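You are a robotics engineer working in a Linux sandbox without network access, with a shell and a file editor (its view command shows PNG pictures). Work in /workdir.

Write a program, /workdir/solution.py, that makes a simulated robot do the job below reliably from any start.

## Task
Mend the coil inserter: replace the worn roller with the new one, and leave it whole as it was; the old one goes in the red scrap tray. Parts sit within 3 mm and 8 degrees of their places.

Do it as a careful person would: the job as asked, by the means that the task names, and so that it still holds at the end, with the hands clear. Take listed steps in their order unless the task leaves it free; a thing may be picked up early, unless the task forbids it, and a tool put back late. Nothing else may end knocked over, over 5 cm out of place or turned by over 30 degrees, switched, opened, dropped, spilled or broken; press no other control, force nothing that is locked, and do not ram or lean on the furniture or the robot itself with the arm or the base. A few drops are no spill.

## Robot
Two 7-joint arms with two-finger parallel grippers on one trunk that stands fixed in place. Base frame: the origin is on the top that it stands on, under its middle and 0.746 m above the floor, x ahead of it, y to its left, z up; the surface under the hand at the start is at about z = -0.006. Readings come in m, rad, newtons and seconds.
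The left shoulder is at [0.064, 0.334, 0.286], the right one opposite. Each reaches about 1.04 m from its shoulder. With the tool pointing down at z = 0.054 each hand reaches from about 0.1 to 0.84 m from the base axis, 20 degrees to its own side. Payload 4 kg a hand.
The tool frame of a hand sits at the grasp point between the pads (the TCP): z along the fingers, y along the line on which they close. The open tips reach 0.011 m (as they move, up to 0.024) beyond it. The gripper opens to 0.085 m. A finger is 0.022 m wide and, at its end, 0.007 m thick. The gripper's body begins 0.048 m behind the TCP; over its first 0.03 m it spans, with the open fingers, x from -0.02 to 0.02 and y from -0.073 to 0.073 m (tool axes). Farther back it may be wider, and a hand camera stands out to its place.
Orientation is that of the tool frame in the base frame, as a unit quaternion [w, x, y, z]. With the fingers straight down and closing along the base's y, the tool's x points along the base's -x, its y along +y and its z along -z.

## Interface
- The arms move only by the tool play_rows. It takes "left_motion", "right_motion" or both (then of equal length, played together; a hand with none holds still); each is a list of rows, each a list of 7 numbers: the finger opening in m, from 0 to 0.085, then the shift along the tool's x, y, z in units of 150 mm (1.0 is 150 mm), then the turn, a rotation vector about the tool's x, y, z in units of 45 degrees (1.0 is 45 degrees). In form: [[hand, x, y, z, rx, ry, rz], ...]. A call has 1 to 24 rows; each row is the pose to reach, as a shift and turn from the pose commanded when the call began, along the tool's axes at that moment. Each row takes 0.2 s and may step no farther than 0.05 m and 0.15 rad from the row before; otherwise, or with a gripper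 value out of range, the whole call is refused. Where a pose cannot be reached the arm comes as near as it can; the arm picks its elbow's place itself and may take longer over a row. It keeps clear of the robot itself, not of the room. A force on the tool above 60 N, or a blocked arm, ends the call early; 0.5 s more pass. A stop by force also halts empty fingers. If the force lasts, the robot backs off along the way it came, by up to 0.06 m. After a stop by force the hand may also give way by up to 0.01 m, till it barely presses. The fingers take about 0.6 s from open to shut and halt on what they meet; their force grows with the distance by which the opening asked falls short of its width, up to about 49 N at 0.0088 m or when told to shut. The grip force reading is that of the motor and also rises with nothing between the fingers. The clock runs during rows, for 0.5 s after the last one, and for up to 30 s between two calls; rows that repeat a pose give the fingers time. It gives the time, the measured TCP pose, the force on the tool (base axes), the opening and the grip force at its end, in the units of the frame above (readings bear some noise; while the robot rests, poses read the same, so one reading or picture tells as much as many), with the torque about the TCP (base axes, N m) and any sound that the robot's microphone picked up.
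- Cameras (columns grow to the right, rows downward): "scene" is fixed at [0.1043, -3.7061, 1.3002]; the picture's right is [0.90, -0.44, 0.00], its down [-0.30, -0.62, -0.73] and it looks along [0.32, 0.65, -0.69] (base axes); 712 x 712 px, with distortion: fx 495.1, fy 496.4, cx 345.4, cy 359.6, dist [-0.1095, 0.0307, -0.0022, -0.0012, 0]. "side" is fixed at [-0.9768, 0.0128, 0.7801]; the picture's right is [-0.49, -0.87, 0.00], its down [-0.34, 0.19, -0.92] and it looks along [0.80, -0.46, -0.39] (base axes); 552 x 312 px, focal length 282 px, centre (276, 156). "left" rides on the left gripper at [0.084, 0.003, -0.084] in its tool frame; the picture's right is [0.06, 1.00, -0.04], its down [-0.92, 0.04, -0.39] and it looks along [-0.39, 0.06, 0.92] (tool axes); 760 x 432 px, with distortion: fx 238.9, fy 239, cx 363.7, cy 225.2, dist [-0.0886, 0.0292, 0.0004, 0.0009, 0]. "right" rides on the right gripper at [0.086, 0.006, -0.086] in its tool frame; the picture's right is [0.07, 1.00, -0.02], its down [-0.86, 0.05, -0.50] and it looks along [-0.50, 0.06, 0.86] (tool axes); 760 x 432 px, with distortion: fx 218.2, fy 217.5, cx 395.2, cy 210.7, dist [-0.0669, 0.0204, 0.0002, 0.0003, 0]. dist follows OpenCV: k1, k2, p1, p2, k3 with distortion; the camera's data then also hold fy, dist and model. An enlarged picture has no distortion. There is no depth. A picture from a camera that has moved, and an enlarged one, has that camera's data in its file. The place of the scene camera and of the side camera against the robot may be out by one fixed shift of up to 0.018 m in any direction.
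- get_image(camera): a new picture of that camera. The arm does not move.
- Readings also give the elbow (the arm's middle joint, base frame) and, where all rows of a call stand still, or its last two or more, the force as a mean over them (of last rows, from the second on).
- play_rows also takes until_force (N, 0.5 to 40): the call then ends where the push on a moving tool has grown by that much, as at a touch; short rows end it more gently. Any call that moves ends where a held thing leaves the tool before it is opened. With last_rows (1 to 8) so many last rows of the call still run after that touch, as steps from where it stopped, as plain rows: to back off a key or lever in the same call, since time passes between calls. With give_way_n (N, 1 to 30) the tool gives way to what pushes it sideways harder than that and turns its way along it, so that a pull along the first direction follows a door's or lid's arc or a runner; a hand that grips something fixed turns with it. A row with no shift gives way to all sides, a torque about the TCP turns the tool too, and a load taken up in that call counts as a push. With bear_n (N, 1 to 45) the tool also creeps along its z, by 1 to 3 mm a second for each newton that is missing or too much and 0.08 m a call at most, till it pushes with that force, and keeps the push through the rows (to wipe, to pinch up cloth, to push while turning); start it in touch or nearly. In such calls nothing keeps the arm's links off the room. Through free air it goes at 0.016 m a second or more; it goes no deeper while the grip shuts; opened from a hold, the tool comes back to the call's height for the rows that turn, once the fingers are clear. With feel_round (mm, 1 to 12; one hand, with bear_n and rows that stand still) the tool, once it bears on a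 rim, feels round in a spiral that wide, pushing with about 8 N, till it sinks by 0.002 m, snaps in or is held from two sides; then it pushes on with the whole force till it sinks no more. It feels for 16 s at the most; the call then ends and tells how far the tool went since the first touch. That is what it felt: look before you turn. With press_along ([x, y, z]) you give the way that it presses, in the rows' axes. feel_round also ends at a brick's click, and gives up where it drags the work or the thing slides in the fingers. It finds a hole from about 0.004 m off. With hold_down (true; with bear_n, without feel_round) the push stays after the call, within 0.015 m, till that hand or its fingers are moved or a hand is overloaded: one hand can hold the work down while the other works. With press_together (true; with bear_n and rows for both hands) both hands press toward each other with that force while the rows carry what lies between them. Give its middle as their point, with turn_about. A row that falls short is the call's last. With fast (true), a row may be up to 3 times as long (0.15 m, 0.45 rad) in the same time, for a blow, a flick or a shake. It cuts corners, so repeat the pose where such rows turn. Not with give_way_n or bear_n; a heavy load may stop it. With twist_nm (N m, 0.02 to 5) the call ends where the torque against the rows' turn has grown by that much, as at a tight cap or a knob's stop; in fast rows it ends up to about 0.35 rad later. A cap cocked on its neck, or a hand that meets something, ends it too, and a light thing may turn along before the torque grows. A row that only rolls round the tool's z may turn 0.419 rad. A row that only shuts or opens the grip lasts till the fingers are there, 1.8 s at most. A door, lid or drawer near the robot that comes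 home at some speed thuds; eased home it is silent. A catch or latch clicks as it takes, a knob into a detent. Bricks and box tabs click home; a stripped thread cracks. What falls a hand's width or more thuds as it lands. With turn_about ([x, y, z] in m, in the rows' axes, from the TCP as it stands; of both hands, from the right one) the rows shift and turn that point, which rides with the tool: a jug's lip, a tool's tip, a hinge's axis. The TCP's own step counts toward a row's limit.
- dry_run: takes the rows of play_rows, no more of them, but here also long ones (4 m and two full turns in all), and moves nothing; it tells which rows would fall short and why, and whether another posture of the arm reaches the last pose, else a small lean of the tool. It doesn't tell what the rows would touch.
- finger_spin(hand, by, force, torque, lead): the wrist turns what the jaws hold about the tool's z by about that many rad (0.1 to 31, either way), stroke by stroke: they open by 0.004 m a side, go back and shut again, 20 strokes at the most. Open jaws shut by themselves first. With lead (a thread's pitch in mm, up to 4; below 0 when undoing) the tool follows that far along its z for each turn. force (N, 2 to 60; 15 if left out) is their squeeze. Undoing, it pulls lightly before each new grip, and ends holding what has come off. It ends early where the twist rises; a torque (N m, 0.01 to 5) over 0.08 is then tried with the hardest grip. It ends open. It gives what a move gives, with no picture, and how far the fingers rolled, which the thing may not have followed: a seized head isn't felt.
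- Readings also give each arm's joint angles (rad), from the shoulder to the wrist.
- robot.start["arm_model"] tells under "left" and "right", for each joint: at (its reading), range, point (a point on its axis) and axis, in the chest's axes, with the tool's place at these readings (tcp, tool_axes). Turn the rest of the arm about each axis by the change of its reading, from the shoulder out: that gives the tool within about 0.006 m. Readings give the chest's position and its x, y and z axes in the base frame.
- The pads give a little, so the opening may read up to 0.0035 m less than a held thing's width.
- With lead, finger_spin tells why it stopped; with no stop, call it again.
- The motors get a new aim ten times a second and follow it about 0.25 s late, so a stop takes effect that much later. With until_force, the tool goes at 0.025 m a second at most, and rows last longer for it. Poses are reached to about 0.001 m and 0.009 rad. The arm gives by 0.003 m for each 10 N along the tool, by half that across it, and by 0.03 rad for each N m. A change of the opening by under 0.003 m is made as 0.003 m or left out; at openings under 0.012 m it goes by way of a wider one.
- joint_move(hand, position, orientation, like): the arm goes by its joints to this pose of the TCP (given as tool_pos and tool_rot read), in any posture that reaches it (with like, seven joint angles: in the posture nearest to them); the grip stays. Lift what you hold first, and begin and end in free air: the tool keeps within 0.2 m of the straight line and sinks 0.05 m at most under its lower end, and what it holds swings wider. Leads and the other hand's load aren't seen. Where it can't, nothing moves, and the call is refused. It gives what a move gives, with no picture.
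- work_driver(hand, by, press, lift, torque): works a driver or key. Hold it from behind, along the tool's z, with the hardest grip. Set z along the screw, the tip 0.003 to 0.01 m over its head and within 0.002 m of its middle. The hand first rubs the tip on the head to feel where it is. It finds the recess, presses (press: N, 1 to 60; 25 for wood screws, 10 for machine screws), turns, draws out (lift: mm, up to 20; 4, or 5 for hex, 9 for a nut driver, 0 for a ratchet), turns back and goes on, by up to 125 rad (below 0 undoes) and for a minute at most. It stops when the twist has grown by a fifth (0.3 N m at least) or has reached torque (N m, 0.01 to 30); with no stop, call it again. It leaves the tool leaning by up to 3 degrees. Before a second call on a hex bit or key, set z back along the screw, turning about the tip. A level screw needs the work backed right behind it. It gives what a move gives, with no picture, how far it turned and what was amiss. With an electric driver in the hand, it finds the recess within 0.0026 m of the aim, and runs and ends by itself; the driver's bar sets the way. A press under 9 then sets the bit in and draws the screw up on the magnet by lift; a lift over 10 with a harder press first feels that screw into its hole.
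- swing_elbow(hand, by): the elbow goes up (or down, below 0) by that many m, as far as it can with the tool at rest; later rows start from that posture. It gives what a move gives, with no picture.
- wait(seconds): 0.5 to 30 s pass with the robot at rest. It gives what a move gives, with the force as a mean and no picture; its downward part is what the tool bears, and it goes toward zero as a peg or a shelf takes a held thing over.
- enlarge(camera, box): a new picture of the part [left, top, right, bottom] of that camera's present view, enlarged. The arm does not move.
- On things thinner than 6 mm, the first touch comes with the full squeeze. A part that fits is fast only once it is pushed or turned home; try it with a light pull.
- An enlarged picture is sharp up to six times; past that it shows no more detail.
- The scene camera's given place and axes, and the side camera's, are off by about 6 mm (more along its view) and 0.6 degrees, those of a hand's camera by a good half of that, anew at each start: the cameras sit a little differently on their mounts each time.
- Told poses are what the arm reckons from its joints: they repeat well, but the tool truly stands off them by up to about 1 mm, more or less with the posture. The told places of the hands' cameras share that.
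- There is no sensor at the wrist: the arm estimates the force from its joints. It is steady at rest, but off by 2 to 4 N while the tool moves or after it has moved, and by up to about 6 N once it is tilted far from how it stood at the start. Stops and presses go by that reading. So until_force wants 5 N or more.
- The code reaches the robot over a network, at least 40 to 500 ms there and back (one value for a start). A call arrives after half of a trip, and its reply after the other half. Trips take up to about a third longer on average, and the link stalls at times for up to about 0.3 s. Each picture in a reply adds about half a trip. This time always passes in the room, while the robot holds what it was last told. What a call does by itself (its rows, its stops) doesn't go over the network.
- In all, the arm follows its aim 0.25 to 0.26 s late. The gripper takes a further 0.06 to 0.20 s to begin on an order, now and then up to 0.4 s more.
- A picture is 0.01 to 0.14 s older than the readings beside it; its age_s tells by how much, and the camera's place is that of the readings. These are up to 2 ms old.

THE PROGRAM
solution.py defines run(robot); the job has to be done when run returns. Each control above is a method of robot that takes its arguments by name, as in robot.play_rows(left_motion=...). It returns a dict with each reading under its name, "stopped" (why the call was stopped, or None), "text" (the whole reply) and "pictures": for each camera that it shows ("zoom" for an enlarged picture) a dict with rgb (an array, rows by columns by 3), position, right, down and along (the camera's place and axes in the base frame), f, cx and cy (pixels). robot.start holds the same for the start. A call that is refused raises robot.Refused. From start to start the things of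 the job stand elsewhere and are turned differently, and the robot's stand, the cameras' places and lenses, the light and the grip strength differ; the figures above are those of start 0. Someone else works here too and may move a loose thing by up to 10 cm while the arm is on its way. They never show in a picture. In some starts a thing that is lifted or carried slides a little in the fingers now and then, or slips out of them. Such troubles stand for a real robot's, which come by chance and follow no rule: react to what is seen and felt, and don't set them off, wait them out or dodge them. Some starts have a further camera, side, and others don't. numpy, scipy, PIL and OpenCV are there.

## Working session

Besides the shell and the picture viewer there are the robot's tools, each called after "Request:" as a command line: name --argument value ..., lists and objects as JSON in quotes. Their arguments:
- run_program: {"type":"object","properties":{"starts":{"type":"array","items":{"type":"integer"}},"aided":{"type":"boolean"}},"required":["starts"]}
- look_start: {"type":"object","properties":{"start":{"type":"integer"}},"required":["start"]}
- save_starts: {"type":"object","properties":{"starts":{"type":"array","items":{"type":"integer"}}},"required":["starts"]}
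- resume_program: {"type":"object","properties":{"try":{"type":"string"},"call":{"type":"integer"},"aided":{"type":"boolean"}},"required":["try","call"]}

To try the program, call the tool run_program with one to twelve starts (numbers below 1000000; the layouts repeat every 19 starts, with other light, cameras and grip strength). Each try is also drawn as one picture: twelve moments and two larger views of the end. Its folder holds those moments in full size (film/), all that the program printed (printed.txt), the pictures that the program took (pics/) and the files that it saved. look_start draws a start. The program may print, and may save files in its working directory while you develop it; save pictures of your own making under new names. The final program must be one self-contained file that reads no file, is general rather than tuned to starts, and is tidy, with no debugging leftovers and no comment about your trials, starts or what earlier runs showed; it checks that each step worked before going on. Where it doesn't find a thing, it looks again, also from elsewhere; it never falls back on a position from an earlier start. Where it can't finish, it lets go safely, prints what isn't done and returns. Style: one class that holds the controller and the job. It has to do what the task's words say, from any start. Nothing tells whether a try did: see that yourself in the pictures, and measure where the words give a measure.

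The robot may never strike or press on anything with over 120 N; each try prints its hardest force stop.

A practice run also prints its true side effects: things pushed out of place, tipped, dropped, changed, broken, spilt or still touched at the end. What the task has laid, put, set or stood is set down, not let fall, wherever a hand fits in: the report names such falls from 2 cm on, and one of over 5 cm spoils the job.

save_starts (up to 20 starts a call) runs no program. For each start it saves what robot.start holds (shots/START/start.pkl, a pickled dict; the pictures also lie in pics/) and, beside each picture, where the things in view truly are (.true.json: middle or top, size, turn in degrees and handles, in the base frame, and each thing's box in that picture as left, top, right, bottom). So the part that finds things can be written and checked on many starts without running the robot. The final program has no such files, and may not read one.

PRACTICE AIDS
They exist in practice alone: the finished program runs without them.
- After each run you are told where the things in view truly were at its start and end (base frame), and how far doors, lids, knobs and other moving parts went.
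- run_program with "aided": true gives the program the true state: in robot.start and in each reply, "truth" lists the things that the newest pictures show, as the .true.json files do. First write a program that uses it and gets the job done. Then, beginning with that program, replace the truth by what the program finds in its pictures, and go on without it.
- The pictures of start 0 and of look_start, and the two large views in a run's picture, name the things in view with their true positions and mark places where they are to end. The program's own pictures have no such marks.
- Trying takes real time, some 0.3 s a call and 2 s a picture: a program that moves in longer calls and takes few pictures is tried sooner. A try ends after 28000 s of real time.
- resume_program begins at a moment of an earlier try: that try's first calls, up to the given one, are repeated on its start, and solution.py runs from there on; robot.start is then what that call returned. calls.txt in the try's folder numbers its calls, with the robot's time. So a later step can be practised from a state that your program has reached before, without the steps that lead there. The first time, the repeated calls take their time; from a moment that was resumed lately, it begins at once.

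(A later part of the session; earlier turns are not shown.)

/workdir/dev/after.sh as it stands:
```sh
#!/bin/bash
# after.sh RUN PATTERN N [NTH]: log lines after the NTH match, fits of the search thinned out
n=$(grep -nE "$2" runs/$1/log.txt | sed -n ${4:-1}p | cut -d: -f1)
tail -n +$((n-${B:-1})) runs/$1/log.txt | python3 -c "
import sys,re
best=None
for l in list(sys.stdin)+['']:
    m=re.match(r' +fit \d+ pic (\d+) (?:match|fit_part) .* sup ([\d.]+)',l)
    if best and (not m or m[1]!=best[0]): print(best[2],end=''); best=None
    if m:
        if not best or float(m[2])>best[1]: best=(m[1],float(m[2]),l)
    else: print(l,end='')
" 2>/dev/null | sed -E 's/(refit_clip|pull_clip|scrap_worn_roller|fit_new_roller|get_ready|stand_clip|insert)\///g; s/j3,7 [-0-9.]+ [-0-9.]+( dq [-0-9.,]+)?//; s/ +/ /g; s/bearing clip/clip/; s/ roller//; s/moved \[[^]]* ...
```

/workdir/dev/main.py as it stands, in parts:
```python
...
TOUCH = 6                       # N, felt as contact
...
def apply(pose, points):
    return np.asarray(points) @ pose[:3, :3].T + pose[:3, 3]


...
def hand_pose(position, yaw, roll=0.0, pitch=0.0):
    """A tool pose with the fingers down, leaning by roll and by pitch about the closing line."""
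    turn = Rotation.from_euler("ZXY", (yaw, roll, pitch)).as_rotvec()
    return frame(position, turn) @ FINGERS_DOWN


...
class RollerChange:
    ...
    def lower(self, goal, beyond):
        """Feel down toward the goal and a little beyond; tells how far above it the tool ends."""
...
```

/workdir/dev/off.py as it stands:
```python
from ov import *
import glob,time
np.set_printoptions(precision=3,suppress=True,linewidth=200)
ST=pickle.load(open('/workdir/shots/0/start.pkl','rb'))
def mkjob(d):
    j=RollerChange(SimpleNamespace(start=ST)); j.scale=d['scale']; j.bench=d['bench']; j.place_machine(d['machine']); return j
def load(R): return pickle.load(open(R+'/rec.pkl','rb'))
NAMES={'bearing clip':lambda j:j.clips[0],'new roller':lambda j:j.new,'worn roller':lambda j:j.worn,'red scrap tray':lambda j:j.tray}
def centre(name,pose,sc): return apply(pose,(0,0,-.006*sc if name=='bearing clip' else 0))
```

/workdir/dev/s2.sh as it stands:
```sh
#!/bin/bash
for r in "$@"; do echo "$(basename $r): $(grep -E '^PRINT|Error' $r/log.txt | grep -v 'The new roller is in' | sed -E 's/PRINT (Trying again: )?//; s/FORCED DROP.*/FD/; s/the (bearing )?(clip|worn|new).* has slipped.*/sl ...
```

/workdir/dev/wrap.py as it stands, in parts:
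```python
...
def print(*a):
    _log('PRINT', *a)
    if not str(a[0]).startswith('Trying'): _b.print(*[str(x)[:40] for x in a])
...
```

```bash
cd /workdir; dev/s2.sh runs/024*; cat > dev/story.sh <<'E'
#!/bin/bash
grep -nE "TRUTH|PRINT|close_on/fingers|close_on/lower.*TOUCH|bring_down/lower|joint_move|drag_clear/lower" runs/$1/log.txt | sed -E 's/ [a-z_\/]*\/(close_on|bring_down|drag_clear)/ \1/; s/ +/ /g; s/ F \[.*\] w/ w/; s/ g[0-9]+ j3,7.*//; s/bearing //; s/Trying again: //; s/\[ /[/g; s/ [0-9]+s / /' | cut -c1-100 | tail -n +${2:-6} | head -${3:-200}
E
chmod +x dev/story.sh; dev/story.sh 024_start113 6 26
```

```text
024_start108:  FD; slip-clip; FD; slip-clip; FD; slip-clip;
024_start109:  FD; slip-clip; FD; slip-clip; the fingers missed the bearing clip x2; FD; slip-clip; the bearing clip is not where it was; something is in the way of the bearing clip; the fingers had no room at the bearing clip;
024_start110:  FD; slip-clip; FD; slip-clip; FD; slip-clip; something is in the way of the bearing clip; the bearing clip is not where it was;
024_start111:  FD; slip-clip; FD; slip-clip; FD; slip-clip; slip-worn x2; the fingers missed the bearing clip;
024_start112:  FD; slip-clip; FD; slip-clip; something is in the way of the bearing clip x2; the fingers had no room at the bearing clip; the arm fell short of its goal; FD; slip-clip x2;
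024_start113:  FD; slip-clip; something is in the way of the bearing clip; the fingers missed the bearing clip; the arm fell short of its goal x8; Stopped: it went wrong too often. Not done: refit; row 1 steps farther than a row can; nothing moved;
024_start114:  FD; slip-clip; FD; slip-clip; the arm fell short of its goal x6; FD; slip-clip x3; the fingers missed the bearing clip; slip-clip; the bearing clip is not where it was; the bearing clip doesn't come to rest where it sho; the bearing clip is not where it was;
024_start115:  FD; slip-clip; FD; slip-clip; FD; slip-clip x2;
68:37 close_on/fingers l [0.2414, 0.0024, 0.1019] [129 0 0] w 0.0335
71:PRINT FORCED DROP clip 1 6
73:PRINT the clip has slipped out of the fingers
76: TRUTH clip [-0.082, -0.16, 0.009] -126.0 180
214:58 close_on/fingers l [0.3408, -0.1205, 0.1015] [129 0 0] w 0.0335
221:63 bring_down/lower l [0.2455, -0.169, 0.0346] [129 0 -1] w 0.0335
225: TRUTH clip [0.246, -0.169, 0.009] -51.0 0
231:72 close_on/fingers l [0.2906, -0.059, 0.0741] [129 0 0] w 0.0331
247:79 bring_down/lower l [0.4128, -0.1841, 0.0335] [-142 0 0] w 0.0331
252: TRUTH worn roller [0.411, -0.182, 0.016] 38.0 11
274:93 close_on/fingers r [0.1478, 0.0702, 0.0344] [-141 0 0] w 0.0331
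299:101 bring_down/lower r [0.2928, -0.0579, 0.0734] [129 2 0] w 0.0331
303: TRUTH new roller [0.292, -0.059, 0.057] -51.0 5
317:113 close_on/lower l [0.1208, 0.0161, 0.0285] [130 0 -9] w 0.0424
318:114 close_on/lower l [0.1209, 0.0158, 0.0285] [130 0 -9] w 0.0424
319:PRINT something is in the way of the clip
327:123 close_on/lower r [0.1237, 0.0234, 0.0267] [-141 0 -9] w 0.0237
328:124 close_on/fingers r [0.1213, 0.0265, 0.0272] [-141 0 -9] w 0.0096
329:125 close_on/fingers r [0.1213, 0.0266, 0.0271] [-141 0 -9] w 0.0237
330:PRINT the fingers missed the clip
363:136 refit_clip/stand_clip/locate/hover/travel/untangle joint_move r [0.0307, -0.0592, 0.2276] [-
364:PRINT the arm fell short of its goal
394:PRINT the arm fell short of its goal
424:PRINT the arm fell short of its goal
454:PRINT the arm fell short of its goal
605:PRINT the arm fell short of its goal
```

```bash
cd /workdir; B=3 W=140 dev/after.sh 024_start113 "FORCED" 22; B=4 W=200 dev/after.sh 024_start113 "fingers missed" 26;  B=6 W=200 dev/after.sh 024_start113 "steps farther" 9
```

```text
37 63s clear_clip/park_clip/take/close_on/fingers l [0.2414, 0.0024, 0.1019] [129 0 0] F [1 2 -1] w 0.0335 g45 
38 66s clear_clip/park_clip/take/lift/rise l [0.2413, 0.0026, 0.1382] [129 0 0] F [0 2 -1] w 0.0335 g45 {'heard': 'pop'}
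39 68s clear_clip/park_clip/carry l [0.214, -0.0227, 0.118] [129 0 0] F [1 1 0] w 0.0601 g0 
PRINT FORCED DROP clip 1 6
40 69s clear_clip/park_clip/carry l [0.2139, -0.023, 0.1181] [129 0 0] F [1 0 -2] w 0.0 g35 
PRINT Trying again: the clip has slipped out of the fingers
41 71s back_off/rise l [0.214, -0.0233, 0.1634] [129 0 0] F [1 1 -3] w 0.0 g36 
42 72s locate/hover/travel l [0.2132, -0.0231, 0.2281] [120 0 0] F [1 3 -1] w 0.0848 g0 
 TRUTH clip [-0.082, -0.16, 0.009] -126.0 180
 fit 63 pic 16 fit_part clip sup 0.68 vis 1.00 [0.0572 -0.0378 0.1032] 3.8deg ERR [134.5 122.9 91.3]
 fit 80 pic 17 fit_part clip sup 0.81 vis 1.00 [0.2062 0.0549 0.0552] 5.9deg ERR [-136.5 177.2 -25.6]
 fit 103 pic 18 fit_part clip sup 0.84 vis 1.00 [0.1411 0.005 0.0507] 1.9deg ERR [-198.3 123.2 -20.3]
 fit 129 pic 19 fit_part clip sup 0.71 vis 1.00 [0.357 0.0908 0.0626] 5.6deg ERR [17.7 214.7 -17. ]
 fit 155 pic 20 fit_part clip sup 0.42 vis 0.59 [0.0621 0.0143 0.0441] 13.4deg ERR [139.3 176.9 36.3]
49 82s locate/hover/travel l [0.1411, 0.0044, 0.2277] [90 0 0] F [0 0 -2] w 0.0848 g0 
 fit 167 pic 21 fit_part clip sup 0.81 vis 1.00 [0.1198 0.0183 0.0101] 12.8deg ERR [-220.2 137.6 -60.5]
51 84s clear_clip/park_clip/clip_places/free_spots/hover/travel l [0.2046, -0.1283, 0.2272] [90 0 0] F [0 2 -2] w 0.0848 g0 
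53 87s clear_clip/park_clip/take/travel l [0.3402, -0.1211, 0.1819] [129 0 0] F [-1 0 -1] w 0.042 g0 
54 88s clear_clip/park_clip/take/travel swing_elbow l [0.3399, -0.1207, 0.1819] [129 0 0] F [0 1 -2] w 0.042 g0 
 fit 171 pic 23 sight_machine machine sup 0.92 vis 0.44 [0.2906 -0.0589 0.0582] 0.0deg ERR [-0.4 -0.9 1.2]
56 90s clear_clip/park_clip/take/close_on/travel l [0.3393, -0.12, 0.1361] [129 0 0] F [1 2 0] w 0.0416 g0 
57 92s clear_clip/park_clip/take/close_on/lower l [0.34, -0.1211, 0.1013] [129 0 0] F [1 1 0] w 0.0416 g0 
122 209s park_clip/take/close_on/travel r [0.1238, 0.0223, 0.0593] [-141 0 -9] F [0 1 1] w 0.0237 g0 
123 212s park_clip/take/close_on/lower r [0.1237, 0.0234, 0.0267] [-141 0 -9] F [1 2 1] w 0.0237 g0 {'stopped': 'TOUCH'}
124 214s park_clip/take/close_on/fingers r [0.1213, 0.0265, 0.0272] [-141 0 -9] F [-4 8 0] w 0.0096 g45 
125 215s park_clip/take/close_on/fingers r [0.1213, 0.0266, 0.0271] [-141 0 -9] F [2 2 0] w 0.0237 g0 
PRINT Trying again: the fingers missed the clip
126 219s back_off/rise r [0.124, 0.0239, 0.1621] [-141 0 -9] F [0 1 -1] w 0.0237 g0 
127 220s locate/hover/travel r [0.1228, 0.0197, 0.2273] [-150 0 0] F [1 1 -1] w 0.0848 g0 
128 221s locate/hover/travel/arrive r [0.1229, 0.0197, 0.2271] [-150 0 0] F [1 1 -1] w 0.0848 g0 
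129 222s locate/hover/travel/arrive r [0.1206, 0.0221, 0.2269] [-150 0 0] F [1 1 0] w 0.0848 g0 
 fit 228 pic 41 fit_part clip sup 1.00 vis 1.00 [-0.0776 -0.1567 0.0096] 6.5deg ERR [4.5 3.4 6.2]
132 227s locate/hover/travel r [0.0313, -0.0598, 0.2266] [-123 0 0] F [1 2 1] w 0.0848 g0 {'right hand out of reach, approached as far as the arm can': "row 4 (row 4: the arm would meet the robot's bo
133 228s locate/hover/travel/arrive r [0.031, -0.0598, 0.2267] [-123 0 0] F [1 3 1] w 0.0848 g0 
134 229s locate/hover/travel/retrace r [0.031, -0.0598, 0.2266] [-123 0 0] F [1 3 1] w 0.0848 g0 {'right hand out of reach, approached as far as the arm can': "row 1 (row 1: the arm would meet the rob
135 230s locate/hover/travel/untangle/rise r [0.0308, -0.0595, 0.2278] [-123 0 0] F [0 3 0] w 0.0848 g0 
136 237s locate/hover/travel/untangle joint_move r [0.0307, -0.0592, 0.2276] [-123 0 0] F [1 1 -1] w 0.0848 g0 
PRINT Trying again: the arm fell short of its goal
137 238s back_off/rise r [0.0308, -0.0591, 0.2287] [-123 0 0] F [0 1 0] w 0.0848 g0 
138 240s locate/hover/travel r [0.1208, 0.0216, 0.2271] [-150 0 0] F [-1 0 0] w 0.0848 g0 
 fit 251 pic 43 fit_part clip sup 1.00 vis 1.00 [-0.0774 -0.1569 0.0091] 3.9deg ERR [4.7 3.3 5.7]
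141 244s locate/hover/travel r [0.0264, -0.0639, 0.2272] [-136 0 0] F [0 2 1] w 0.0848 g0 {'right hand out of reach, approached as far as the arm can': "row 4 (row 4: the arm would meet the robot's bo
142 245s locate/hover/travel/arrive r [0.0269, -0.0634, 0.227] [-136 0 0] F [0 2 1] w 0.0848 g0 
143 247s locate/hover/travel/retrace r [0.0215, -0.0685, 0.228] [-135 0 0] F [1 0 0] w 0.0848 g0 {'right hand out of reach, approached as far as the arm can': "row 4 (row 4: the arm would meet the rob
PRINT Trying again: the arm fell short of its goal
144 248s back_off/rise r [0.0216, -0.0684, 0.2279] [-135 0 0] F [1 0 0] w 0.0848 g0 
145 250s locate/hover/travel r [0.1205, 0.0227, 0.227] [-150 0 0] F [-2 2 0] w 0.0848 g0 
 fit 274 pic 45 fit_part clip sup 0.99 vis 1.00 [-0.0776 -0.1573 0.0094] 3.9deg ERR [4.5 2.8 5.9]
191 330s locate/hover/travel/arrive r [0.0283, -0.0615, 0.2266] [-53 0 0] F [2 3 -1] w 0.0848 g0 
192 331s locate/hover/travel/retrace r [0.0283, -0.0614, 0.2267] [-53 0 0] F [2 4 -1] w 0.0848 g0 {'right hand out of reach, approached as far as the arm can': "row 3 (row 3: the arm would meet the ro
PRINT Trying again: the arm fell short of its goal
PRINT Stopped: it went wrong too often. Not done: refit the first clip; refit the second clip
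193 336s withdraw/stand_by/travel r [0.5765, 0.0217, 0.3649] [-62 0 0] F [0 1 0] w 0.0848 g0 {'right hand out of reach, approached as far as the arm can': 'row 21 (row 21: joint 6 at its end (1 is at 
194 337s withdraw/stand_by/travel/arrive r [0.5763, 0.0219, 0.365] [-62 0 0] F [0 1 0] w 0.0848 g0 
PRINT Trying again: row 1 steps farther than a row can; nothing moved
195 338s withdraw/back_off/rise r [0.576, 0.0211, 0.3657] [-62 0 0] F [0 2 0] w 0.0848 g0 
196 344s withdraw/stand_by/travel r [0.1312, -0.5439, 0.3672] [-160 0 0] F [1 2 0] w 0.0848 g0 
```

```bash
cd /workdir; dev/story.sh 024_start114 6 110 | paste - - | cut -c1-190; grep -B6 "PRINT.*fell short" runs/024_start114/log.txt | grep -E "travel [lr]" | sed -E 's/[a-z_\/]*\/(take|carry|hover)/\1/; s/ +/ /g; s/hand out of reach, approached as far as the arm can//' | cut -c1-260
```

```text
74:38 close_on/fingers l [0.2473, -0.0765, 0.0999] [124 0 0] w 0.0337	81:43 bring_down/lower l [0.1592, -0.0823, 0.0323] [123 0 0] w 0.0337
85: TRUTH clip [0.16, -0.083, 0.007] -57.0 0	96:58 close_on/fingers l [0.3339, -0.2089, 0.0989] [123 0 0] w 0.0337
99:PRINT FORCED DROP clip 2 6	101:PRINT the clip has slipped out of the fingers
104: TRUTH new roller [0.17, -0.24, 0.011] 147.0 37	105: TRUTH clip [0.266, -0.263, 0.001] 43.0 90
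145:72 close_on/fingers l [0.2906, -0.1433, 0.0709] [123 0 0] w 0.0337	160:78 bring_down/lower l [0.3623, -0.3384, 0.0289] [41 -12 0] w 0.0337
168: TRUTH worn roller [0.365, -0.341, 0.014] -139.0 11	189:94 close_on/fingers l [0.157, -0.2237, 0.0273] [147 24 0] w 0.0337
213:101 bring_down/lower l [0.2803, -0.127, 0.0739] [123 -1 0] w 0.0337	217: TRUTH new roller [0.292, -0.143, 0.055] 123.0 56
229:110 close_on/fingers l [0.1593, -0.0834, 0.0315] [123 0 0] w 0.0337	235:PRINT FORCED DROP clip 3 7
237:PRINT the clip has slipped out of the fingers	240: TRUTH clip [0.067, -0.136, 0.001] -46.0 90
284:130 close_on/fingers l [0.0643, -0.1345, 0.0212] [135 0 0] w 0.0337	294:136 bring_down/lower l [0.2028, -0.1843, 0.021] [168 0 0] w 0.0337
298: TRUTH clip [0.206, -0.185, 0.001] -12.0 90	310:152 refit_clip/stand_clip/park_clip/take/travel/untangle joint_move l [0.2732, 0.2561, 0.3663] [
311:PRINT the arm fell short of its goal	323:165 refit_clip/stand_clip/park_clip/take/travel/untangle joint_move l [0.2766, 0.2562, 0.3655] [
324:PRINT the arm fell short of its goal	336:178 refit_clip/stand_clip/park_clip/take/travel/untangle joint_move l [0.2766, 0.2572, 0.364] [7
337:PRINT the arm fell short of its goal	349:191 refit_clip/stand_clip/park_clip/take/travel/untangle joint_move l [0.2717, 0.2571, 0.366] [7
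350:PRINT the arm fell short of its goal	362:204 refit_clip/stand_clip/park_clip/take/travel/untangle joint_move l [0.2751, 0.2566, 0.3655] [
363:PRINT the arm fell short of its goal	375:217 refit_clip/stand_clip/park_clip/take/travel/untangle joint_move l [0.2756, 0.2568, 0.3653] [
376:PRINT the arm fell short of its goal	387:229 close_on/fingers l [0.1823, -0.18, 0.0194] [-12 0 -45] w 0.0337
398:236 bring_down/lower l [0.1507, -0.1347, 0.0339] [33 0 36] w 0.0337	402: TRUTH clip [0.14, -0.141, 0.007] 33.0 0
403: TRUTH clip [0.266, -0.263, 0.001] 43.0 90	409:245 close_on/fingers l [0.1394, -0.1408, 0.0316] [33 0 0] w 0.0337
416:PRINT FORCED DROP clip 5 12	418:PRINT the clip has slipped out of the fingers
421: TRUTH clip [0.19, -0.109, 0.007] 77.0 0	461:261 close_on/fingers l [0.1896, -0.1112, 0.0319] [77 0 0] w 0.0337
466:PRINT the clip has slipped out of the fingers	469: TRUTH clip [0.199, -0.114, 0.006] 77.0 40
515:281 close_on/fingers l [0.2002, -0.1144, 0.0312] [-14 0 0] w 0.0148	526:288 bring_down/lower l [0.1467, -0.1153, 0.0277] [123 0 -39] w 0.0148
530: TRUTH clip [0.139, -0.104, 0.007] -147.0 0	531: TRUTH clip [0.266, -0.263, 0.001] 43.0 90
537:297 close_on/fingers l [0.1394, -0.1029, 0.0317] [33 0 0] w 0.0337	549:304 bring_down/lower l [0.2471, -0.0761, 0.1009] [123 0 0] w 0.0337
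550:305 bring_down/lower l [0.2473, -0.0765, 0.1009] [123 0 0] w 0.0337	554: TRUTH clip [0.248, -0.077, 0.076] -57.0 0
576:331 close_on/fingers l [0.2622, -0.266, 0.0207] [43 0 0] w 0.0337	586:337 bring_down/lower l [0.1595, -0.164, 0.0209] [-11 0 -1] w 0.0337
590: TRUTH clip [0.164, -0.165, 0.001] -12.0 90	601:352 close_on/fingers l [0.1506, -0.1623, 0.0209] [-11 0 -27] w 0.0337
607:PRINT the clip has slipped out of the fingers	610: TRUTH clip [0.127, -0.228, 0.001] 61.0 90
657:374 close_on/fingers l [0.1298, -0.2219, 0.0199] [-119 0 -36] w 0.0337	669:382 bring_down/lower l [0.1337, -0.1469, 0.0202] [-12 0 37] w 0.0337
673: TRUTH clip [0.124, -0.145, 0.007] -12.0 180	678: TRUTH clip [0.248, -0.077, 0.074] -57.0 0
685:397 close_on/fingers l [0.1231, -0.1453, 0.021] [169 0 0] w 0.0337	695:403 bring_down/lower l [0.1788, -0.1237, 0.021] [169 0 0] w 0.0337
709:418 close_on/fingers l [0.1786, -0.1246, 0.021] [169 0 0] w 0.0	710:419 close_on/fingers l [0.1786, -0.1246, 0.021] [169 0 0] w 0.0425
711:PRINT the fingers missed the clip	758:436 close_on/fingers l [0.0966, -0.1425, 0.0209] [168 0 0] w 0.0337
764:PRINT the clip has slipped out of the fingers	811:456 close_on/fingers l [0.1274, -0.144, 0.0211] [-10 0 0] w 0.0337
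821:462 bring_down/lower l [0.1595, -0.0847, 0.0232] [-12 0 0] w 0.0337	836:478 close_on/fingers l [0.1574, -0.0842, 0.021] [168 0 0] w 0.0337
846:484 bring_down/lower l [0.1196, -0.123, 0.0212] [124 0 0] w 0.0337	850: TRUTH clip [0.12, -0.124, 0.007] -56.0 180
864:502 close_on/fingers l [0.1333, -0.1136, 0.0242] [34 0 44] w 0.0148	874:508 bring_down/lower l [0.1541, -0.1798, 0.027] [-12 0 -47] w 0.0148
878: TRUTH clip [0.172, -0.184, 0.011] -101.0 90	889:523 close_on/fingers l [0.1829, -0.1866, 0.0306] [169 0 -18] w 0.0148
900:530 bring_down/lower l [0.2397, -0.2385, 0.0311] [78 0 18] w 0.0148	904: TRUTH clip [0.24, -0.239, 0.006] 168.0 40
911: TRUTH clip [0.248, -0.077, 0.074] -57.0 0	920:549 close_on/fingers l [0.239, -0.2423, 0.0307] [79 0 -1] w 0.0148
930:555 bring_down/lower l [0.266, -0.2995, 0.031] [33 0 24] w 0.0148	934: TRUTH clip [0.253, -0.309, 0.006] 123.0 40
936:PRINT the clip is not where it was	983:576 close_on/fingers l [0.2513, -0.3101, 0.031] [33 0 -1] w 0.0152
994:583 bring_down/lower l [0.3023, -0.2706, 0.0375] [79 0 37] w 0.0152	995:584 bring_down/lower l [0.3017, -0.2703, 0.0365] [79 0 37] w 0.0152
996:PRINT the clip doesn't come to rest where it should	1007:593 bring_down/lower l [0.1248, -0.1464, 0.0315] [-11 0 18] w 0.0148
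1011: TRUTH clip [0.112, -0.144, 0.006] 79.0 40	1013:PRINT the clip is not where it was
1063:617 close_on/fingers l [0.105, -0.1428, 0.029] [169 0 9] w 0.0148	1073:623 bring_down/lower l [0.1855, -0.1513, 0.0309] [124 0 -29] w 0.0148
1077: TRUTH clip [0.181, -0.144, 0.007] 34.0 0	1080: TRUTH clip [0.248, -0.077, 0.074] -57.0 0
1084:632 close_on/fingers l [0.1822, -0.1425, 0.0325] [34 0 0] w 0.0337	1096:639 bring_down/lower l [0.3339, -0.2082, 0.101] [123 0 -1] w 0.0337
1100: TRUTH clip [0.335, -0.21, 0.076] 123.0 0	1113:PRINT The new roller is in, both clips are home and the worn roller is in the tray.
```

```bash
cd /workdir; cat > dev/ln.sh <<'E'
#!/bin/bash
sed -n "$2" runs/$1/log.txt | sed -E 's/(refit_clip|pull_clip|scrap_worn_roller|fit_new_roller|stand_clip|park_clip|clear_clip|insert)\///g; s/ +/ /g; s/bearing //; s/moved \[[^]]*\] //; s/\[ /[/g; s/hand out of reach, approached as far as the arm can//; s/fit_part //' | if [ -z "$Q" ]; then sed -E 's/j3,7 [-0-9.]+ [-0-9.]+( dq [-0-9.,]+)?//'; else cat; fi | cut -c1-${W:-150}
E
chmod +x dev/ln.sh; Q=1 W=330 dev/ln.sh 024_start114 "303,307p;317,319p;382,384p"; echo; dev/ln.sh 024_start114 "652,675p"; echo;  dev/ln.sh 024_start114 "885,935p" | grep -vE "release|travel"
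```

```text
145 295s take/switch_to/stand_by/travel r [0.136, -0.5468, 0.3651] [-160 0 0] F [0 0 -1] w 0.0851 g0 j3,7 0.8 1.1 dq 1.2,-0.2,0.8,0.0,0.3,0.1,-0.5 
146 297s take/switch_to/stand_by/travel swing_elbow r [0.136, -0.5469, 0.3651] [-160 0 0] F [0 -1 -1] w 0.0851 g0 j3,7 0.6 1.3 dq 0.8,-0.1,0.6,0.0,0.2,0.0,-0.3 
147 304s take/travel l [0.178, -0.1798, 0.1366] [169 0 53] F [0 -1 0] w 0.0425 g0 j3,7 -0.1 -2.5 dq -0.1,0.0,-0.1,0.0,0.1,0.1,-0.0 {'left ': "row 22 (row 22: the arm would meet the robot's body; short by 0.012 m and 0.035 rad)"}
148 305s take/travel/arrive l [0.1781, -0.1795, 0.1365] [168 0 52] F [0 -1 0] w 0.0425 g0 j3,7 -0.1 -2.5 dq -0.1,0.0,-0.1,0.0,0.1,0.1,-0.0 
149 311s take/travel/retrace l [0.2618, 0.1986, 0.3296] [83 0 0] F [0 1 -1] w 0.0425 g0 j3,7 -2.1 0.4 dq -1.5,0.7,-2.1,-0.0,0.5,0.2,-0.7 
159 334s take/switch_to/stand_by/travel swing_elbow r [0.1362, -0.5475, 0.3651] [-160 0 0] F [1 -1 0] w 0.0851 g0 j3,7 0.6 1.3 dq 0.9,-0.1,0.6,0.0,0.2,0.0,-0.3 
160 340s take/travel l [0.1771, -0.1796, 0.1459] [169 0 51] F [0 -2 0] w 0.0425 g0 j3,7 -0.1 -2.4 dq -0.1,-0.0,-0.1,0.0,0.1,0.0,-0.0 {'left ': "row 22 (row 22: the arm would meet the robot's body; short by 0.02 m and 0.052 rad)"}
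161 342s take/travel/arrive l [0.1771, -0.1797, 0.146] [169 0 51] F [0 -2 0] w 0.0425 g0 j3,7 -0.1 -2.4 dq -0.1,-0.0,-0.1,0.0,0.1,0.0,-0.0 
224 517s take/switch_to/stand_by/travel swing_elbow r [0.1357, -0.5468, 0.3653] [-160 0 0] F [1 1 -1] w 0.0851 g0 j3,7 0.6 1.3 dq 0.8,-0.1,0.6,0.0,0.2,0.0,-0.3 
225 522s take/travel l [0.1803, -0.1807, 0.0991] [-12 0 -45] F [0 -1 0] w 0.0425 g0 j3,7 -0.1 0.7 dq -0.0,-0.0,-0.1,0.0,0.0,0.0,-0.0 
 fit 177 pic 50 clip sup 0.93 vis 1.00 [0.1987 -0.1831 0.0032] 0.8deg ERR [-1.8 0.8 2.1]

369 812s take/travel l [0.1291, -0.221, 0.1008] [-119 0 -36] F [1 0 1] w 0.0422 g0  
 fit 314 pic 87 clip sup 0.98 vis 1.00 [0.1246 -0.2319 0.0037] 1.1deg ERR [0.3 1. 2.8]
371 813s take/close_on/travel l [0.1295, -0.2218, 0.0548] [-119 0 -36] F [-1 0 0] w 0.0422 g0  
372 816s take/close_on/travel swing_elbow l [0.1293, -0.2222, 0.0551] [-119 0 -36] F [-1 -1 1] w 0.0422 g0  
373 819s take/close_on/lower l [0.1296, -0.222, 0.0199] [-119 0 -36] F [0 -1 0] w 0.0422 g0  
374 821s take/close_on/fingers l [0.1298, -0.2219, 0.0199] [-119 0 -36] F [0 -1 0] w 0.0337 g38  
 INHAND clip [5.7 0.5 19.2] 61.0 90
 fit 315 pic 88 clip sup 0.67 vis 1.00 [0.1235 -0.2338 -0.0005] 1.7deg ERR [-0.8 -0.8 -1.4]
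 fit 316 pic 88 clip sup 0.85 vis 1.00 [0.1231 -0.2345 0. ] 15.6deg ERR [-1.3 -1.8 0.7]
376 824s take/lift/rise l [0.1298, -0.2227, 0.0437] [-119 0 -36] F [-1 -1 1] w 0.0337 g38  
377 830s carry/travel l [0.1313, -0.1881, 0.1224] [128 0 0] F [0 0 0] w 0.0337 g38  
378 835s carry/travel l [0.1335, -0.147, 0.0562] [-11 0 37] F [0 0 1] w 0.0337 g39  
379 838s carry/travel swing_elbow l [0.1336, -0.1469, 0.0565] [-12 0 37] F [1 0 0] w 0.0337 g38  
 INHAND clip [5.9 -0.3 18.7] -12.0 163
 fit 317 pic 89 clip sup 0.85 vis 1.00 [0.119 -0.1441 0.0373] 0.0deg ERR [1. -0.1 -2.1]
 fit 318 pic 89 clip sup 0.58 vis 1.00 [0.1193 -0.1441 0.0387] 6.4deg ERR [1.9 -0.2 -0.7]
381 839s bring_down/travel l [0.1337, -0.147, 0.0455] [-12 0 37] F [-1 -1 0] w 0.0337 g39  
382 843s bring_down/lower l [0.1337, -0.1469, 0.0202] [-12 0 37] F [1 -1 2] w 0.0337 g39  {'stopped': 'TOUCH'}
383 844s release/fingers l [0.1336, -0.1471, 0.0201] [-12 0 37] F [0 -1 1] w 0.0425 g0  
384 845s release/rise l [0.1337, -0.147, 0.0502] [-11 0 37] F [0 0 1] w 0.0425 g0  
385 847s release/rise l [0.1335, -0.1463, 0.1006] [-12 0 37] F [-1 0 0] w 0.0603 g0  
 TRUTH clip [0.124, -0.145, 0.007] -12.0 180
 fit 319 pic 90 clip sup 1.00 vis 1.00 [0.1253 -0.1454 0.0037] 0.7deg ERR [1.3 -0.5 2.3]
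387 852s clip_places/free_spots/hover/switch_to/stand_by/travel l [0.2749, 0.2573, 0.3644] [70 0 0] F [0 -1 -1] w 0.0603 g0  

 fit 416 pic 123 clip sup 0.99 vis 1.00 [0.1775 -0.1855 0.0123] 0.6deg ERR [-0. -0.4 1.4]
522 1147s take/close_on/lower l [0.1829, -0.1865, 0.0304] [169 0 -18] F [0 0 0] w 0.0237 g0  
523 1148s take/close_on/fingers l [0.1829, -0.1866, 0.0306] [169 0 -18] F [0 0 0] w 0.0148 g39  
 INHAND clip [-4.6 -0.4 22.1] -101.0 90
 fit 417 pic 124 clip sup 0.80 vis 1.00 [0.1714 -0.1848 0.0088] 1.0deg ERR [-6.1 0.3 -2.3]
 fit 418 pic 124 clip sup 0.97 vis 1.00 [0.1745 -0.1853 0.0104] 11.4deg ERR [-2.8 -0.2 -1.8]
525 1151s take/lift/rise l [0.1825, -0.1865, 0.0545] [169 0 -18] F [0 0 0] w 0.0148 g39  
 INHAND clip [-4.1 -0.9 22.7] 168.0 54
 fit 419 pic 125 clip sup 0.99 vis 1.00 [0.2399 -0.2441 0.0454] 0.3deg ERR [-0.4 1.5 -2.8]
 fit 420 pic 125 clip sup 0.98 vis 1.00 [0.2399 -0.244 0.0454] 1.5deg ERR [-0.4 1.5 -2.9]
530 1163s bring_down/lower l [0.2397, -0.2385, 0.0311] [78 0 18] F [0 0 1] w 0.0148 g39  {'stopped': 'TOUCH'}
 TRUTH clip [0.24, -0.239, 0.006] 168.0 40
 fit 421 pic 126 clip sup 1.00 vis 1.00 [0.2389 -0.2422 0.0123] 1.9deg ERR [-0.4 0.2 1.9]
 TRUTH clip [0.248, -0.077, 0.074] -57.0 0
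 fit 422 pic 128 clip sup 1.00 vis 1.00 [0.2391 -0.2426 0.0122] 1.0deg ERR [-0.2 -0. 1.9]
548 1200s take/close_on/lower l [0.239, -0.2421, 0.0304] [79 0 -1] F [0 -2 0] w 0.0237 g0  
549 1201s take/close_on/fingers l [0.239, -0.2423, 0.0307] [79 0 -1] F [0 -2 0] w 0.0148 g39  
 INHAND clip [-3. -0.4 24.8] 168.0 40
 fit 423 pic 129 clip sup 0.76 vis 1.00 [0.2397 -0.237 0.0062] 1.3deg ERR [0.4 5.5 -4.1]
 fit 424 pic 129 clip sup 0.82 vis 1.00 [0.2396 -0.2375 0.0064] 6.6deg ERR [0.2 4.4 -4.4]
551 1204s take/lift/rise l [0.2391, -0.242, 0.0549] [79 0 -1] F [0 -1 -1] w 0.0148 g39  
 INHAND clip [-2.4 0. 24.5] 123.0 1
 fit 425 pic 130 clip sup 0.78 vis 1.00 [0.2594 -0.3039 0.0477] 1.0deg ERR [1.3 1.1 -6.9]
 fit 426 pic 130 clip sup 0.86 vis 1.00 [0.2578 -0.3049 0.049 ] 13.0deg ERR [-1.3 -0.7 -5.4]
555 1213s bring_down/lower l [0.266, -0.2995, 0.031] [33 0 24] F [0 1 1] w 0.0148 g39  {'stopped': 'TOUCH'}
 TRUTH clip [0.253, -0.309, 0.006] 123.0 40
 fit 427 pic 131 clip sup 0.47 vis 1.00 [0.2587 -0.3046 0.0153] 0.6deg ERR [5.6 4.4 3.7]
```

```bash
cd /workdir; python3 dev/ov.py 3 runs/024_start114 315 316 417 418 423 426
```

```text
(no output)
```

View /workdir/pics/v1.png

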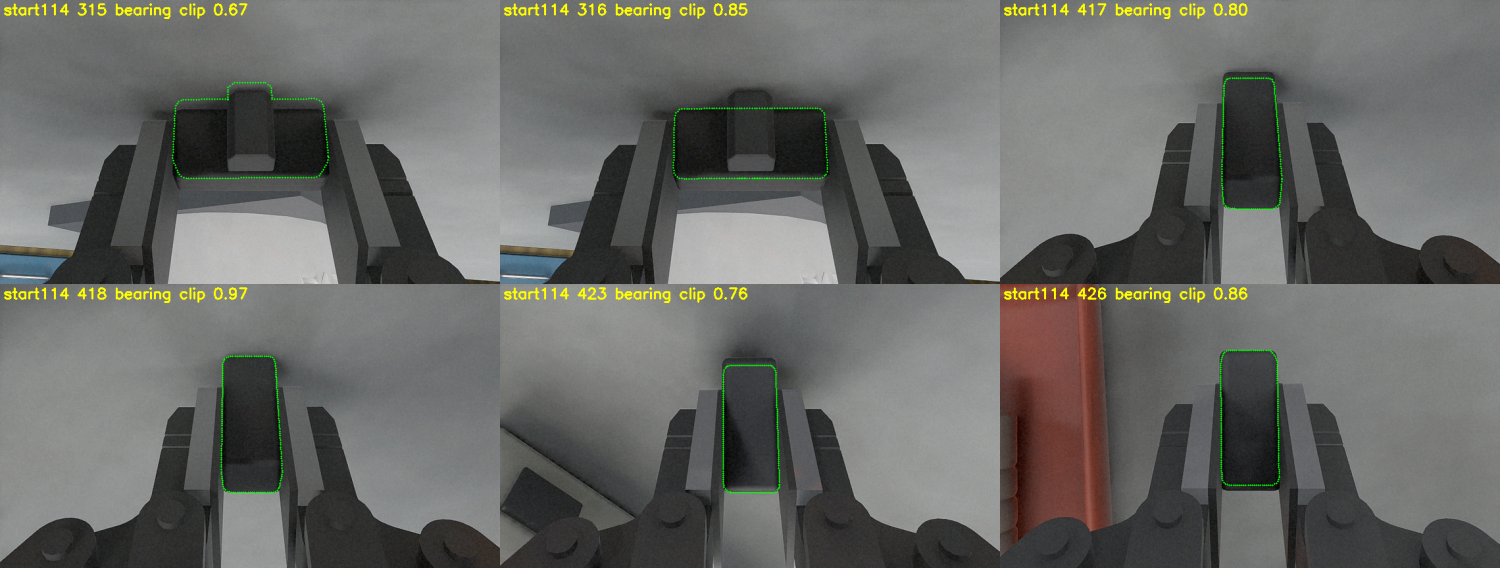

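```bash
cd /workdir/dev; cat > w5.py <<'E'
from off import *
n=0
for R in sorted(glob.glob('/workdir/runs/0[12]*')):
    try: rec,views=load(R)
    except Exception: continue
    for a,b in zip(rec,rec[1:]):
        if a['name']==b['name']=='bearing clip' and 'sight_load' in b['where'] and b['args'][1][1]==.25 and b['truth']:
            n+=1
            T=[t for t in b['truth'] if t['name']=='bearing clip']
            if not T: continue
            t=min(T,key=lambda t:norm(t['centre']-a['res']['pose'][:3,3]))
            ta,tb=(np.degrees(np.arccos(np.clip(x['res']['pose'][2,2],-1,1))) for x in (a,b))
            if b['res']['support']>a['res']['support']+.06 or abs(ta-t['tilt'])>4:
                print(R[-12:],b['n'],'%.2f %.2f'%(a['res']['support'],b['res']['support']),'%.0f %.0f'%(ta,tb),t['tilt'],end=' | ')
print(n)
E
python3 w5.py; cd ..; dev/story.sh 024_start112 6 45 | paste - - | cut -c1-190
```

```text
/013_start16 505 0.92 0.97 179 102 0 | /013_start16 626 0.92 0.98 179 102 0 | /013_start16 629 0.95 0.97 179 91 90 | /013_start16 631 0.97 0.95 90 90 0 | /013_start16 634 0.93 0.97 178 102 0 | s/013_start2 475 0.85 0.99 91 90 90 | s/013_start2 479 0.92 0.99 91 0 90 | s/013_start2 524 0.82 0.86 91 33 40 | s/013_start2 529 0.94 0.94 2 0 16 | s/013_start2 530 0.94 0.92 0 0 16 | s/013_start2 531 0.92 0.93 0 0 16 | s/013_start2 532 0.93 0.92 0 1 17 | s/013_start2 533 0.92 0.92 1 0 17 | s/013_start2 534 0.92 0.93 0 1 17 | s/013_start2 535 0.93 0.92 1 1 16 | s/013_start2 536 0.92 0.92 1 0 17 | s/013_start2 537 0.92 0.94 0 30 50 | /016_start26 356 0.67 0.75 92 100 90 | /016_start26 358 0.79 0.79 91 91 80 | /019_start57 236 0.87 0.97 2 2 4 | /019_start60 148 0.82 0.94 91 94 90 | /022_start90 270 0.40 0.39 171 170 179 | /022_start90 427 0.67 0.76 180 165 180 | /022_start90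 429 0.77 0.98 180 166 166 | /022_start90 439 0.69 0.95 180 180 180 | 024_start109 389 0.87 0.86 179 179 90 | 024_start112 299 0.68 0.88 91 82 90 | 024_start112 373 0.69 0.97 90 92 90 | 024_start114 179 0.85 0.92 87 81 90 | 024_start114 181 0.97 0.97 1 2 9 | 024_start114 316 0.67 0.85 92 107 90 | 024_start114 318 0.85 0.58 180 174 163 | 024_start114 418 0.80 0.97 89 78 90 | 024_start114 420 0.99 0.98 41 39 54 | 024_start114 426 0.78 0.86 1 14 1 | 024_start114 468 0.78 0.91 1 20 1 | 024_start115 343 0.90 0.98 91 84 90 | 024_start115 345 0.99 0.99 1 0 9 | 882
66:35 close_on/fingers l [0.3311, -0.0106, 0.105] [99 0 0] w 0.0336	69:PRINT FORCED DROP clip 0 6
71:PRINT the clip has slipped out of the fingers	74: TRUTH clip [0.367, 0.069, 0.006] 83.0 90
115:51 close_on/fingers l [0.355, -0.1689, 0.1053] [99 0 0] w 0.0336	118:PRINT FORCED DROP clip 3 6
120:PRINT the clip has slipped out of the fingers	123: TRUTH clip [0.298, -0.21, 0.011] -84.0 0
163:65 close_on/fingers l [0.3431, -0.0899, 0.0763] [99 0 0] w 0.0336	178:71 bring_down/lower l [0.3041, -0.341, 0.0349] [-175 12 0] w 0.0336
186: TRUTH worn roller [0.306, -0.344, 0.019] 5.0 11	206:86 close_on/fingers r [0.2879, 0.1561, 0.0309] [-153 0 0] w 0.0336
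231:94 bring_down/lower r [0.3445, -0.0918, 0.0786] [-81 -4 0] w 0.0336	235: TRUTH new roller [0.343, -0.091, 0.06] -81.0 2
247:104 close_on/lower r [0.3655, 0.0674, 0.033] [-98 0 -9] w 0.0429	248:105 close_on/lower r [0.3658, 0.0675, 0.0329] [-98 0 -9] w 0.0429
249:PRINT something is in the way of the clip	255:112 close_on/lower r [0.3673, 0.0712, 0.0368] [173 0 0] w 0.0355
256:113 close_on/lower r [0.3667, 0.0716, 0.0352] [173 1 0] w 0.0352	257:PRINT something is in the way of the clip
263:120 drag_clear/lower r [0.3671, 0.0653, 0.0368] [-179 0 0] w 0.0	265:PRINT the fingers had no room at the clip
270:PRINT the arm fell short of its goal	408:141 close_on/lower r [0.3668, 0.0667, 0.0327] [-97 0 -9] w 0.0429
410:143 close_on/fingers r [0.3665, 0.0673, 0.0285] [-97 0 -9] w 0.0339	420:149 bring_down/lower r [0.2343, -0.0051, 0.0285] [-82 0 -9] w 0.0339
424: TRUTH clip [0.233, -0.003, 0.006] 99.0 90	436:165 close_on/fingers l [0.2374, -0.0249, 0.0232] [99 0 -45] w 0.0336
443:PRINT FORCED DROP clip 8 19	445:PRINT the clip has slipped out of the fingers
496:191 close_on/fingers l [0.1843, -0.2198, 0.0256] [-4 0 0] w 0.0336	502:PRINT the clip has slipped out of the fingers
509: TRUTH clip [0.172, -0.209, 0.006] -2.0 90	555:216 close_on/fingers l [0.1957, -0.2084, 0.0246] [-2 0 45] w 0.0336
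566:223 bring_down/lower l [0.1866, -0.1104, 0.0386] [-127 0 -44] w 0.0336	570: TRUTH clip [0.175, -0.127, 0.011] -127.0 0
571: TRUTH clip [0.298, -0.21, 0.011] -84.0 0	578:233 close_on/fingers l [0.174, -0.1252, 0.0374] [53 0 0] w 0.0339
590:240 bring_down/lower l [0.3312, -0.0106, 0.1061] [99 0 0] w 0.0339	594: TRUTH clip [0.332, -0.012, 0.08] -82.0 0
611:260 close_on/fingers l [0.2977, -0.2134, 0.0373] [96 0 0] w 0.0339	623:267 bring_down/lower l [0.3561, -0.1744, 0.1062] [99 0 0] w 0.0339
627: TRUTH clip [0.355, -0.17, 0.08] -81.0 0	643:PRINT The new roller is in, both clips are home and the worn roller is in the tray.
```

```bash
cd /workdir/dev; cat > w6.py <<'E'
from off import *
import re
import numpy as np
ok=[];bad=[]
for f in glob.glob('/workdir/runs/0[12]*/log.txt'):
    for l in open(f):
        m=re.search(r' ([lr]) (\[[-0-9., e]+\]) \[([-0-9 ]+)\] F',l)
        if not m: continue
        p=eval(m[2]); a=np.radians([int(x) for x in m[3].split()]); T=hand_pose(p,*a); w=apply(T,(0,0,-.31)); s=1 if m[1]=='l' else -1
        row=(w[0],s*w[1],w[2],p[0],s*p[1],p[2])
        if 'would meet' in l:
            if 'retrace' not in l: bad.append(row); print(f.split('/')[-2],m[1],np.round(row,2),re.search(r'would meet[^;]*',l)[0][10:])
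        elif 'arrive' not in l and 'retrace' not in l and 'back_off' not in l and 'untangle' not in l: ok.append(row)
ok=np.array(ok); bad=np.array(bad)
im=np.full((700,900,3),255,np.uint8)
px=lambda x,y:(int(450-y*1000),int(500-x*1000))
for x in np.arange(-.2,.5,.1): cv2.line(im,px(x,-1),px(x,1),(220,220,220)); 
for y in np.arange(-.4,.5,.1): cv2.line(im,px(-1,y),px(1,y),(220,220,220))
for c in ((0,0),(.064,.334),(.064,-.334)): cv2.circle(im,px(*c),45,(0,0,0),1)
for r in ok: cv2.circle(im,px(*r[:2]),2,(0,160,0) if r[2]>.36 else (255,100,0),-1)
for r in bad: cv2.circle(im,px(*r[:2]),4,(0,0,255),-1); cv2.line(im,px(*r[:2]),px(*r[3:5]),(0,0,255))
cv2.imwrite('/workdir/pics/v1.png',im[150:])
E
python3 w6.py | awk '{k=$1 $3 $4} k!=p{print} {p=k}' | head -40
```

```text
013_start16 l [ 0.15 -0.27  0.34  0.25 -0.07  0.13]  the other arm
016_start27 l [-0.09 -0.15  0.25  0.17 -0.11  0.08]  the robot's body
022_start90 r [-0.01 -0.22  0.44  0.1  -0.12  0.17]  the other arm
022_start90 r [-0.   -0.21  0.45  0.1  -0.12  0.17]  the other arm
022_start90 r [-0.01 -0.22  0.44  0.1  -0.12  0.16]  the other arm
013_start18 l [ 0.15 -0.25  0.55  0.16 -0.25  0.24]  the other arm
021_start86 l [-0.06 -0.14  0.3   0.15 -0.15  0.07]  the robot's body
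017_start19 l [ 0.18 -0.21  0.5   0.18 -0.21  0.19]  the other arm
017_start19 l [ 0.14 -0.23  0.47  0.14 -0.23  0.16]  the other arm
024_start114 l [-0.07 -0.13  0.32  0.18 -0.18  0.14]  the robot's body
024_start114 l [-0.06 -0.13  0.34  0.18 -0.18  0.15]  the robot's body
014_start19 l [-0.03 -0.19  0.43  0.12 -0.18  0.16]  the other arm
014_start19 l [-0.02 -0.18  0.43  0.13 -0.18  0.16]  the other arm
014_start19 l [-0.02 -0.19  0.43  0.13 -0.18  0.16]  the other arm
018_start38 r [0.18 0.29 0.56 0.18 0.29 0.25]  the robot's body
018_start38 r [0.1  0.21 0.54 0.1  0.21 0.23]  the robot's body
013_start2 l [ 0.13 -0.31  0.43  0.21 -0.19  0.16]  the other arm
013_start2 l [ 0.12 -0.26  0.44  0.22 -0.19  0.16]  the other arm
013_start2 l [ 0.17 -0.36  0.46  0.21 -0.32  0.16]  the other arm
015_start19 l [-0.23 -0.07  0.39 -0.03 -0.14  0.16]  the robot's body
015_start19 l [ 0.08 -0.23  0.45 -0.01 -0.16  0.16]  the other arm
015_start19 r [-0.12  0.39  0.6  -0.12  0.39  0.29]  the robot's body
015_start19 r [-0.11  0.43  0.6  -0.11  0.43  0.29]  the robot's body
015_start19 r [-0.13  0.34  0.6  -0.13  0.34  0.29]  the robot's body
015_start19 r [-0.13  0.35  0.6  -0.13  0.35  0.29]  the robot's body
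024_start113 r [0.03 0.06 0.54 0.03 0.06 0.23]  the robot's body
024_start113 r [-0.02  0.11  0.54 -0.02  0.11  0.23]  the robot's body
024_start113 r [0.02 0.07 0.54 0.02 0.07 0.23]  the robot's body
024_start113 r [0.01 0.08 0.6  0.01 0.08 0.29]  the robot's body
024_start113 r [0.02 0.07 0.54 0.02 0.07 0.23]  the robot's body
024_start113 r [0.03 0.06 0.54 0.03 0.06 0.23]  the robot's body
022_start89 r [ 0.07 -0.1   0.43  0.21 -0.01  0.16]  the robot's body
019_start57 l [ 0.14 -0.06  0.47  0.12 -0.09  0.16]  the robot's body
```

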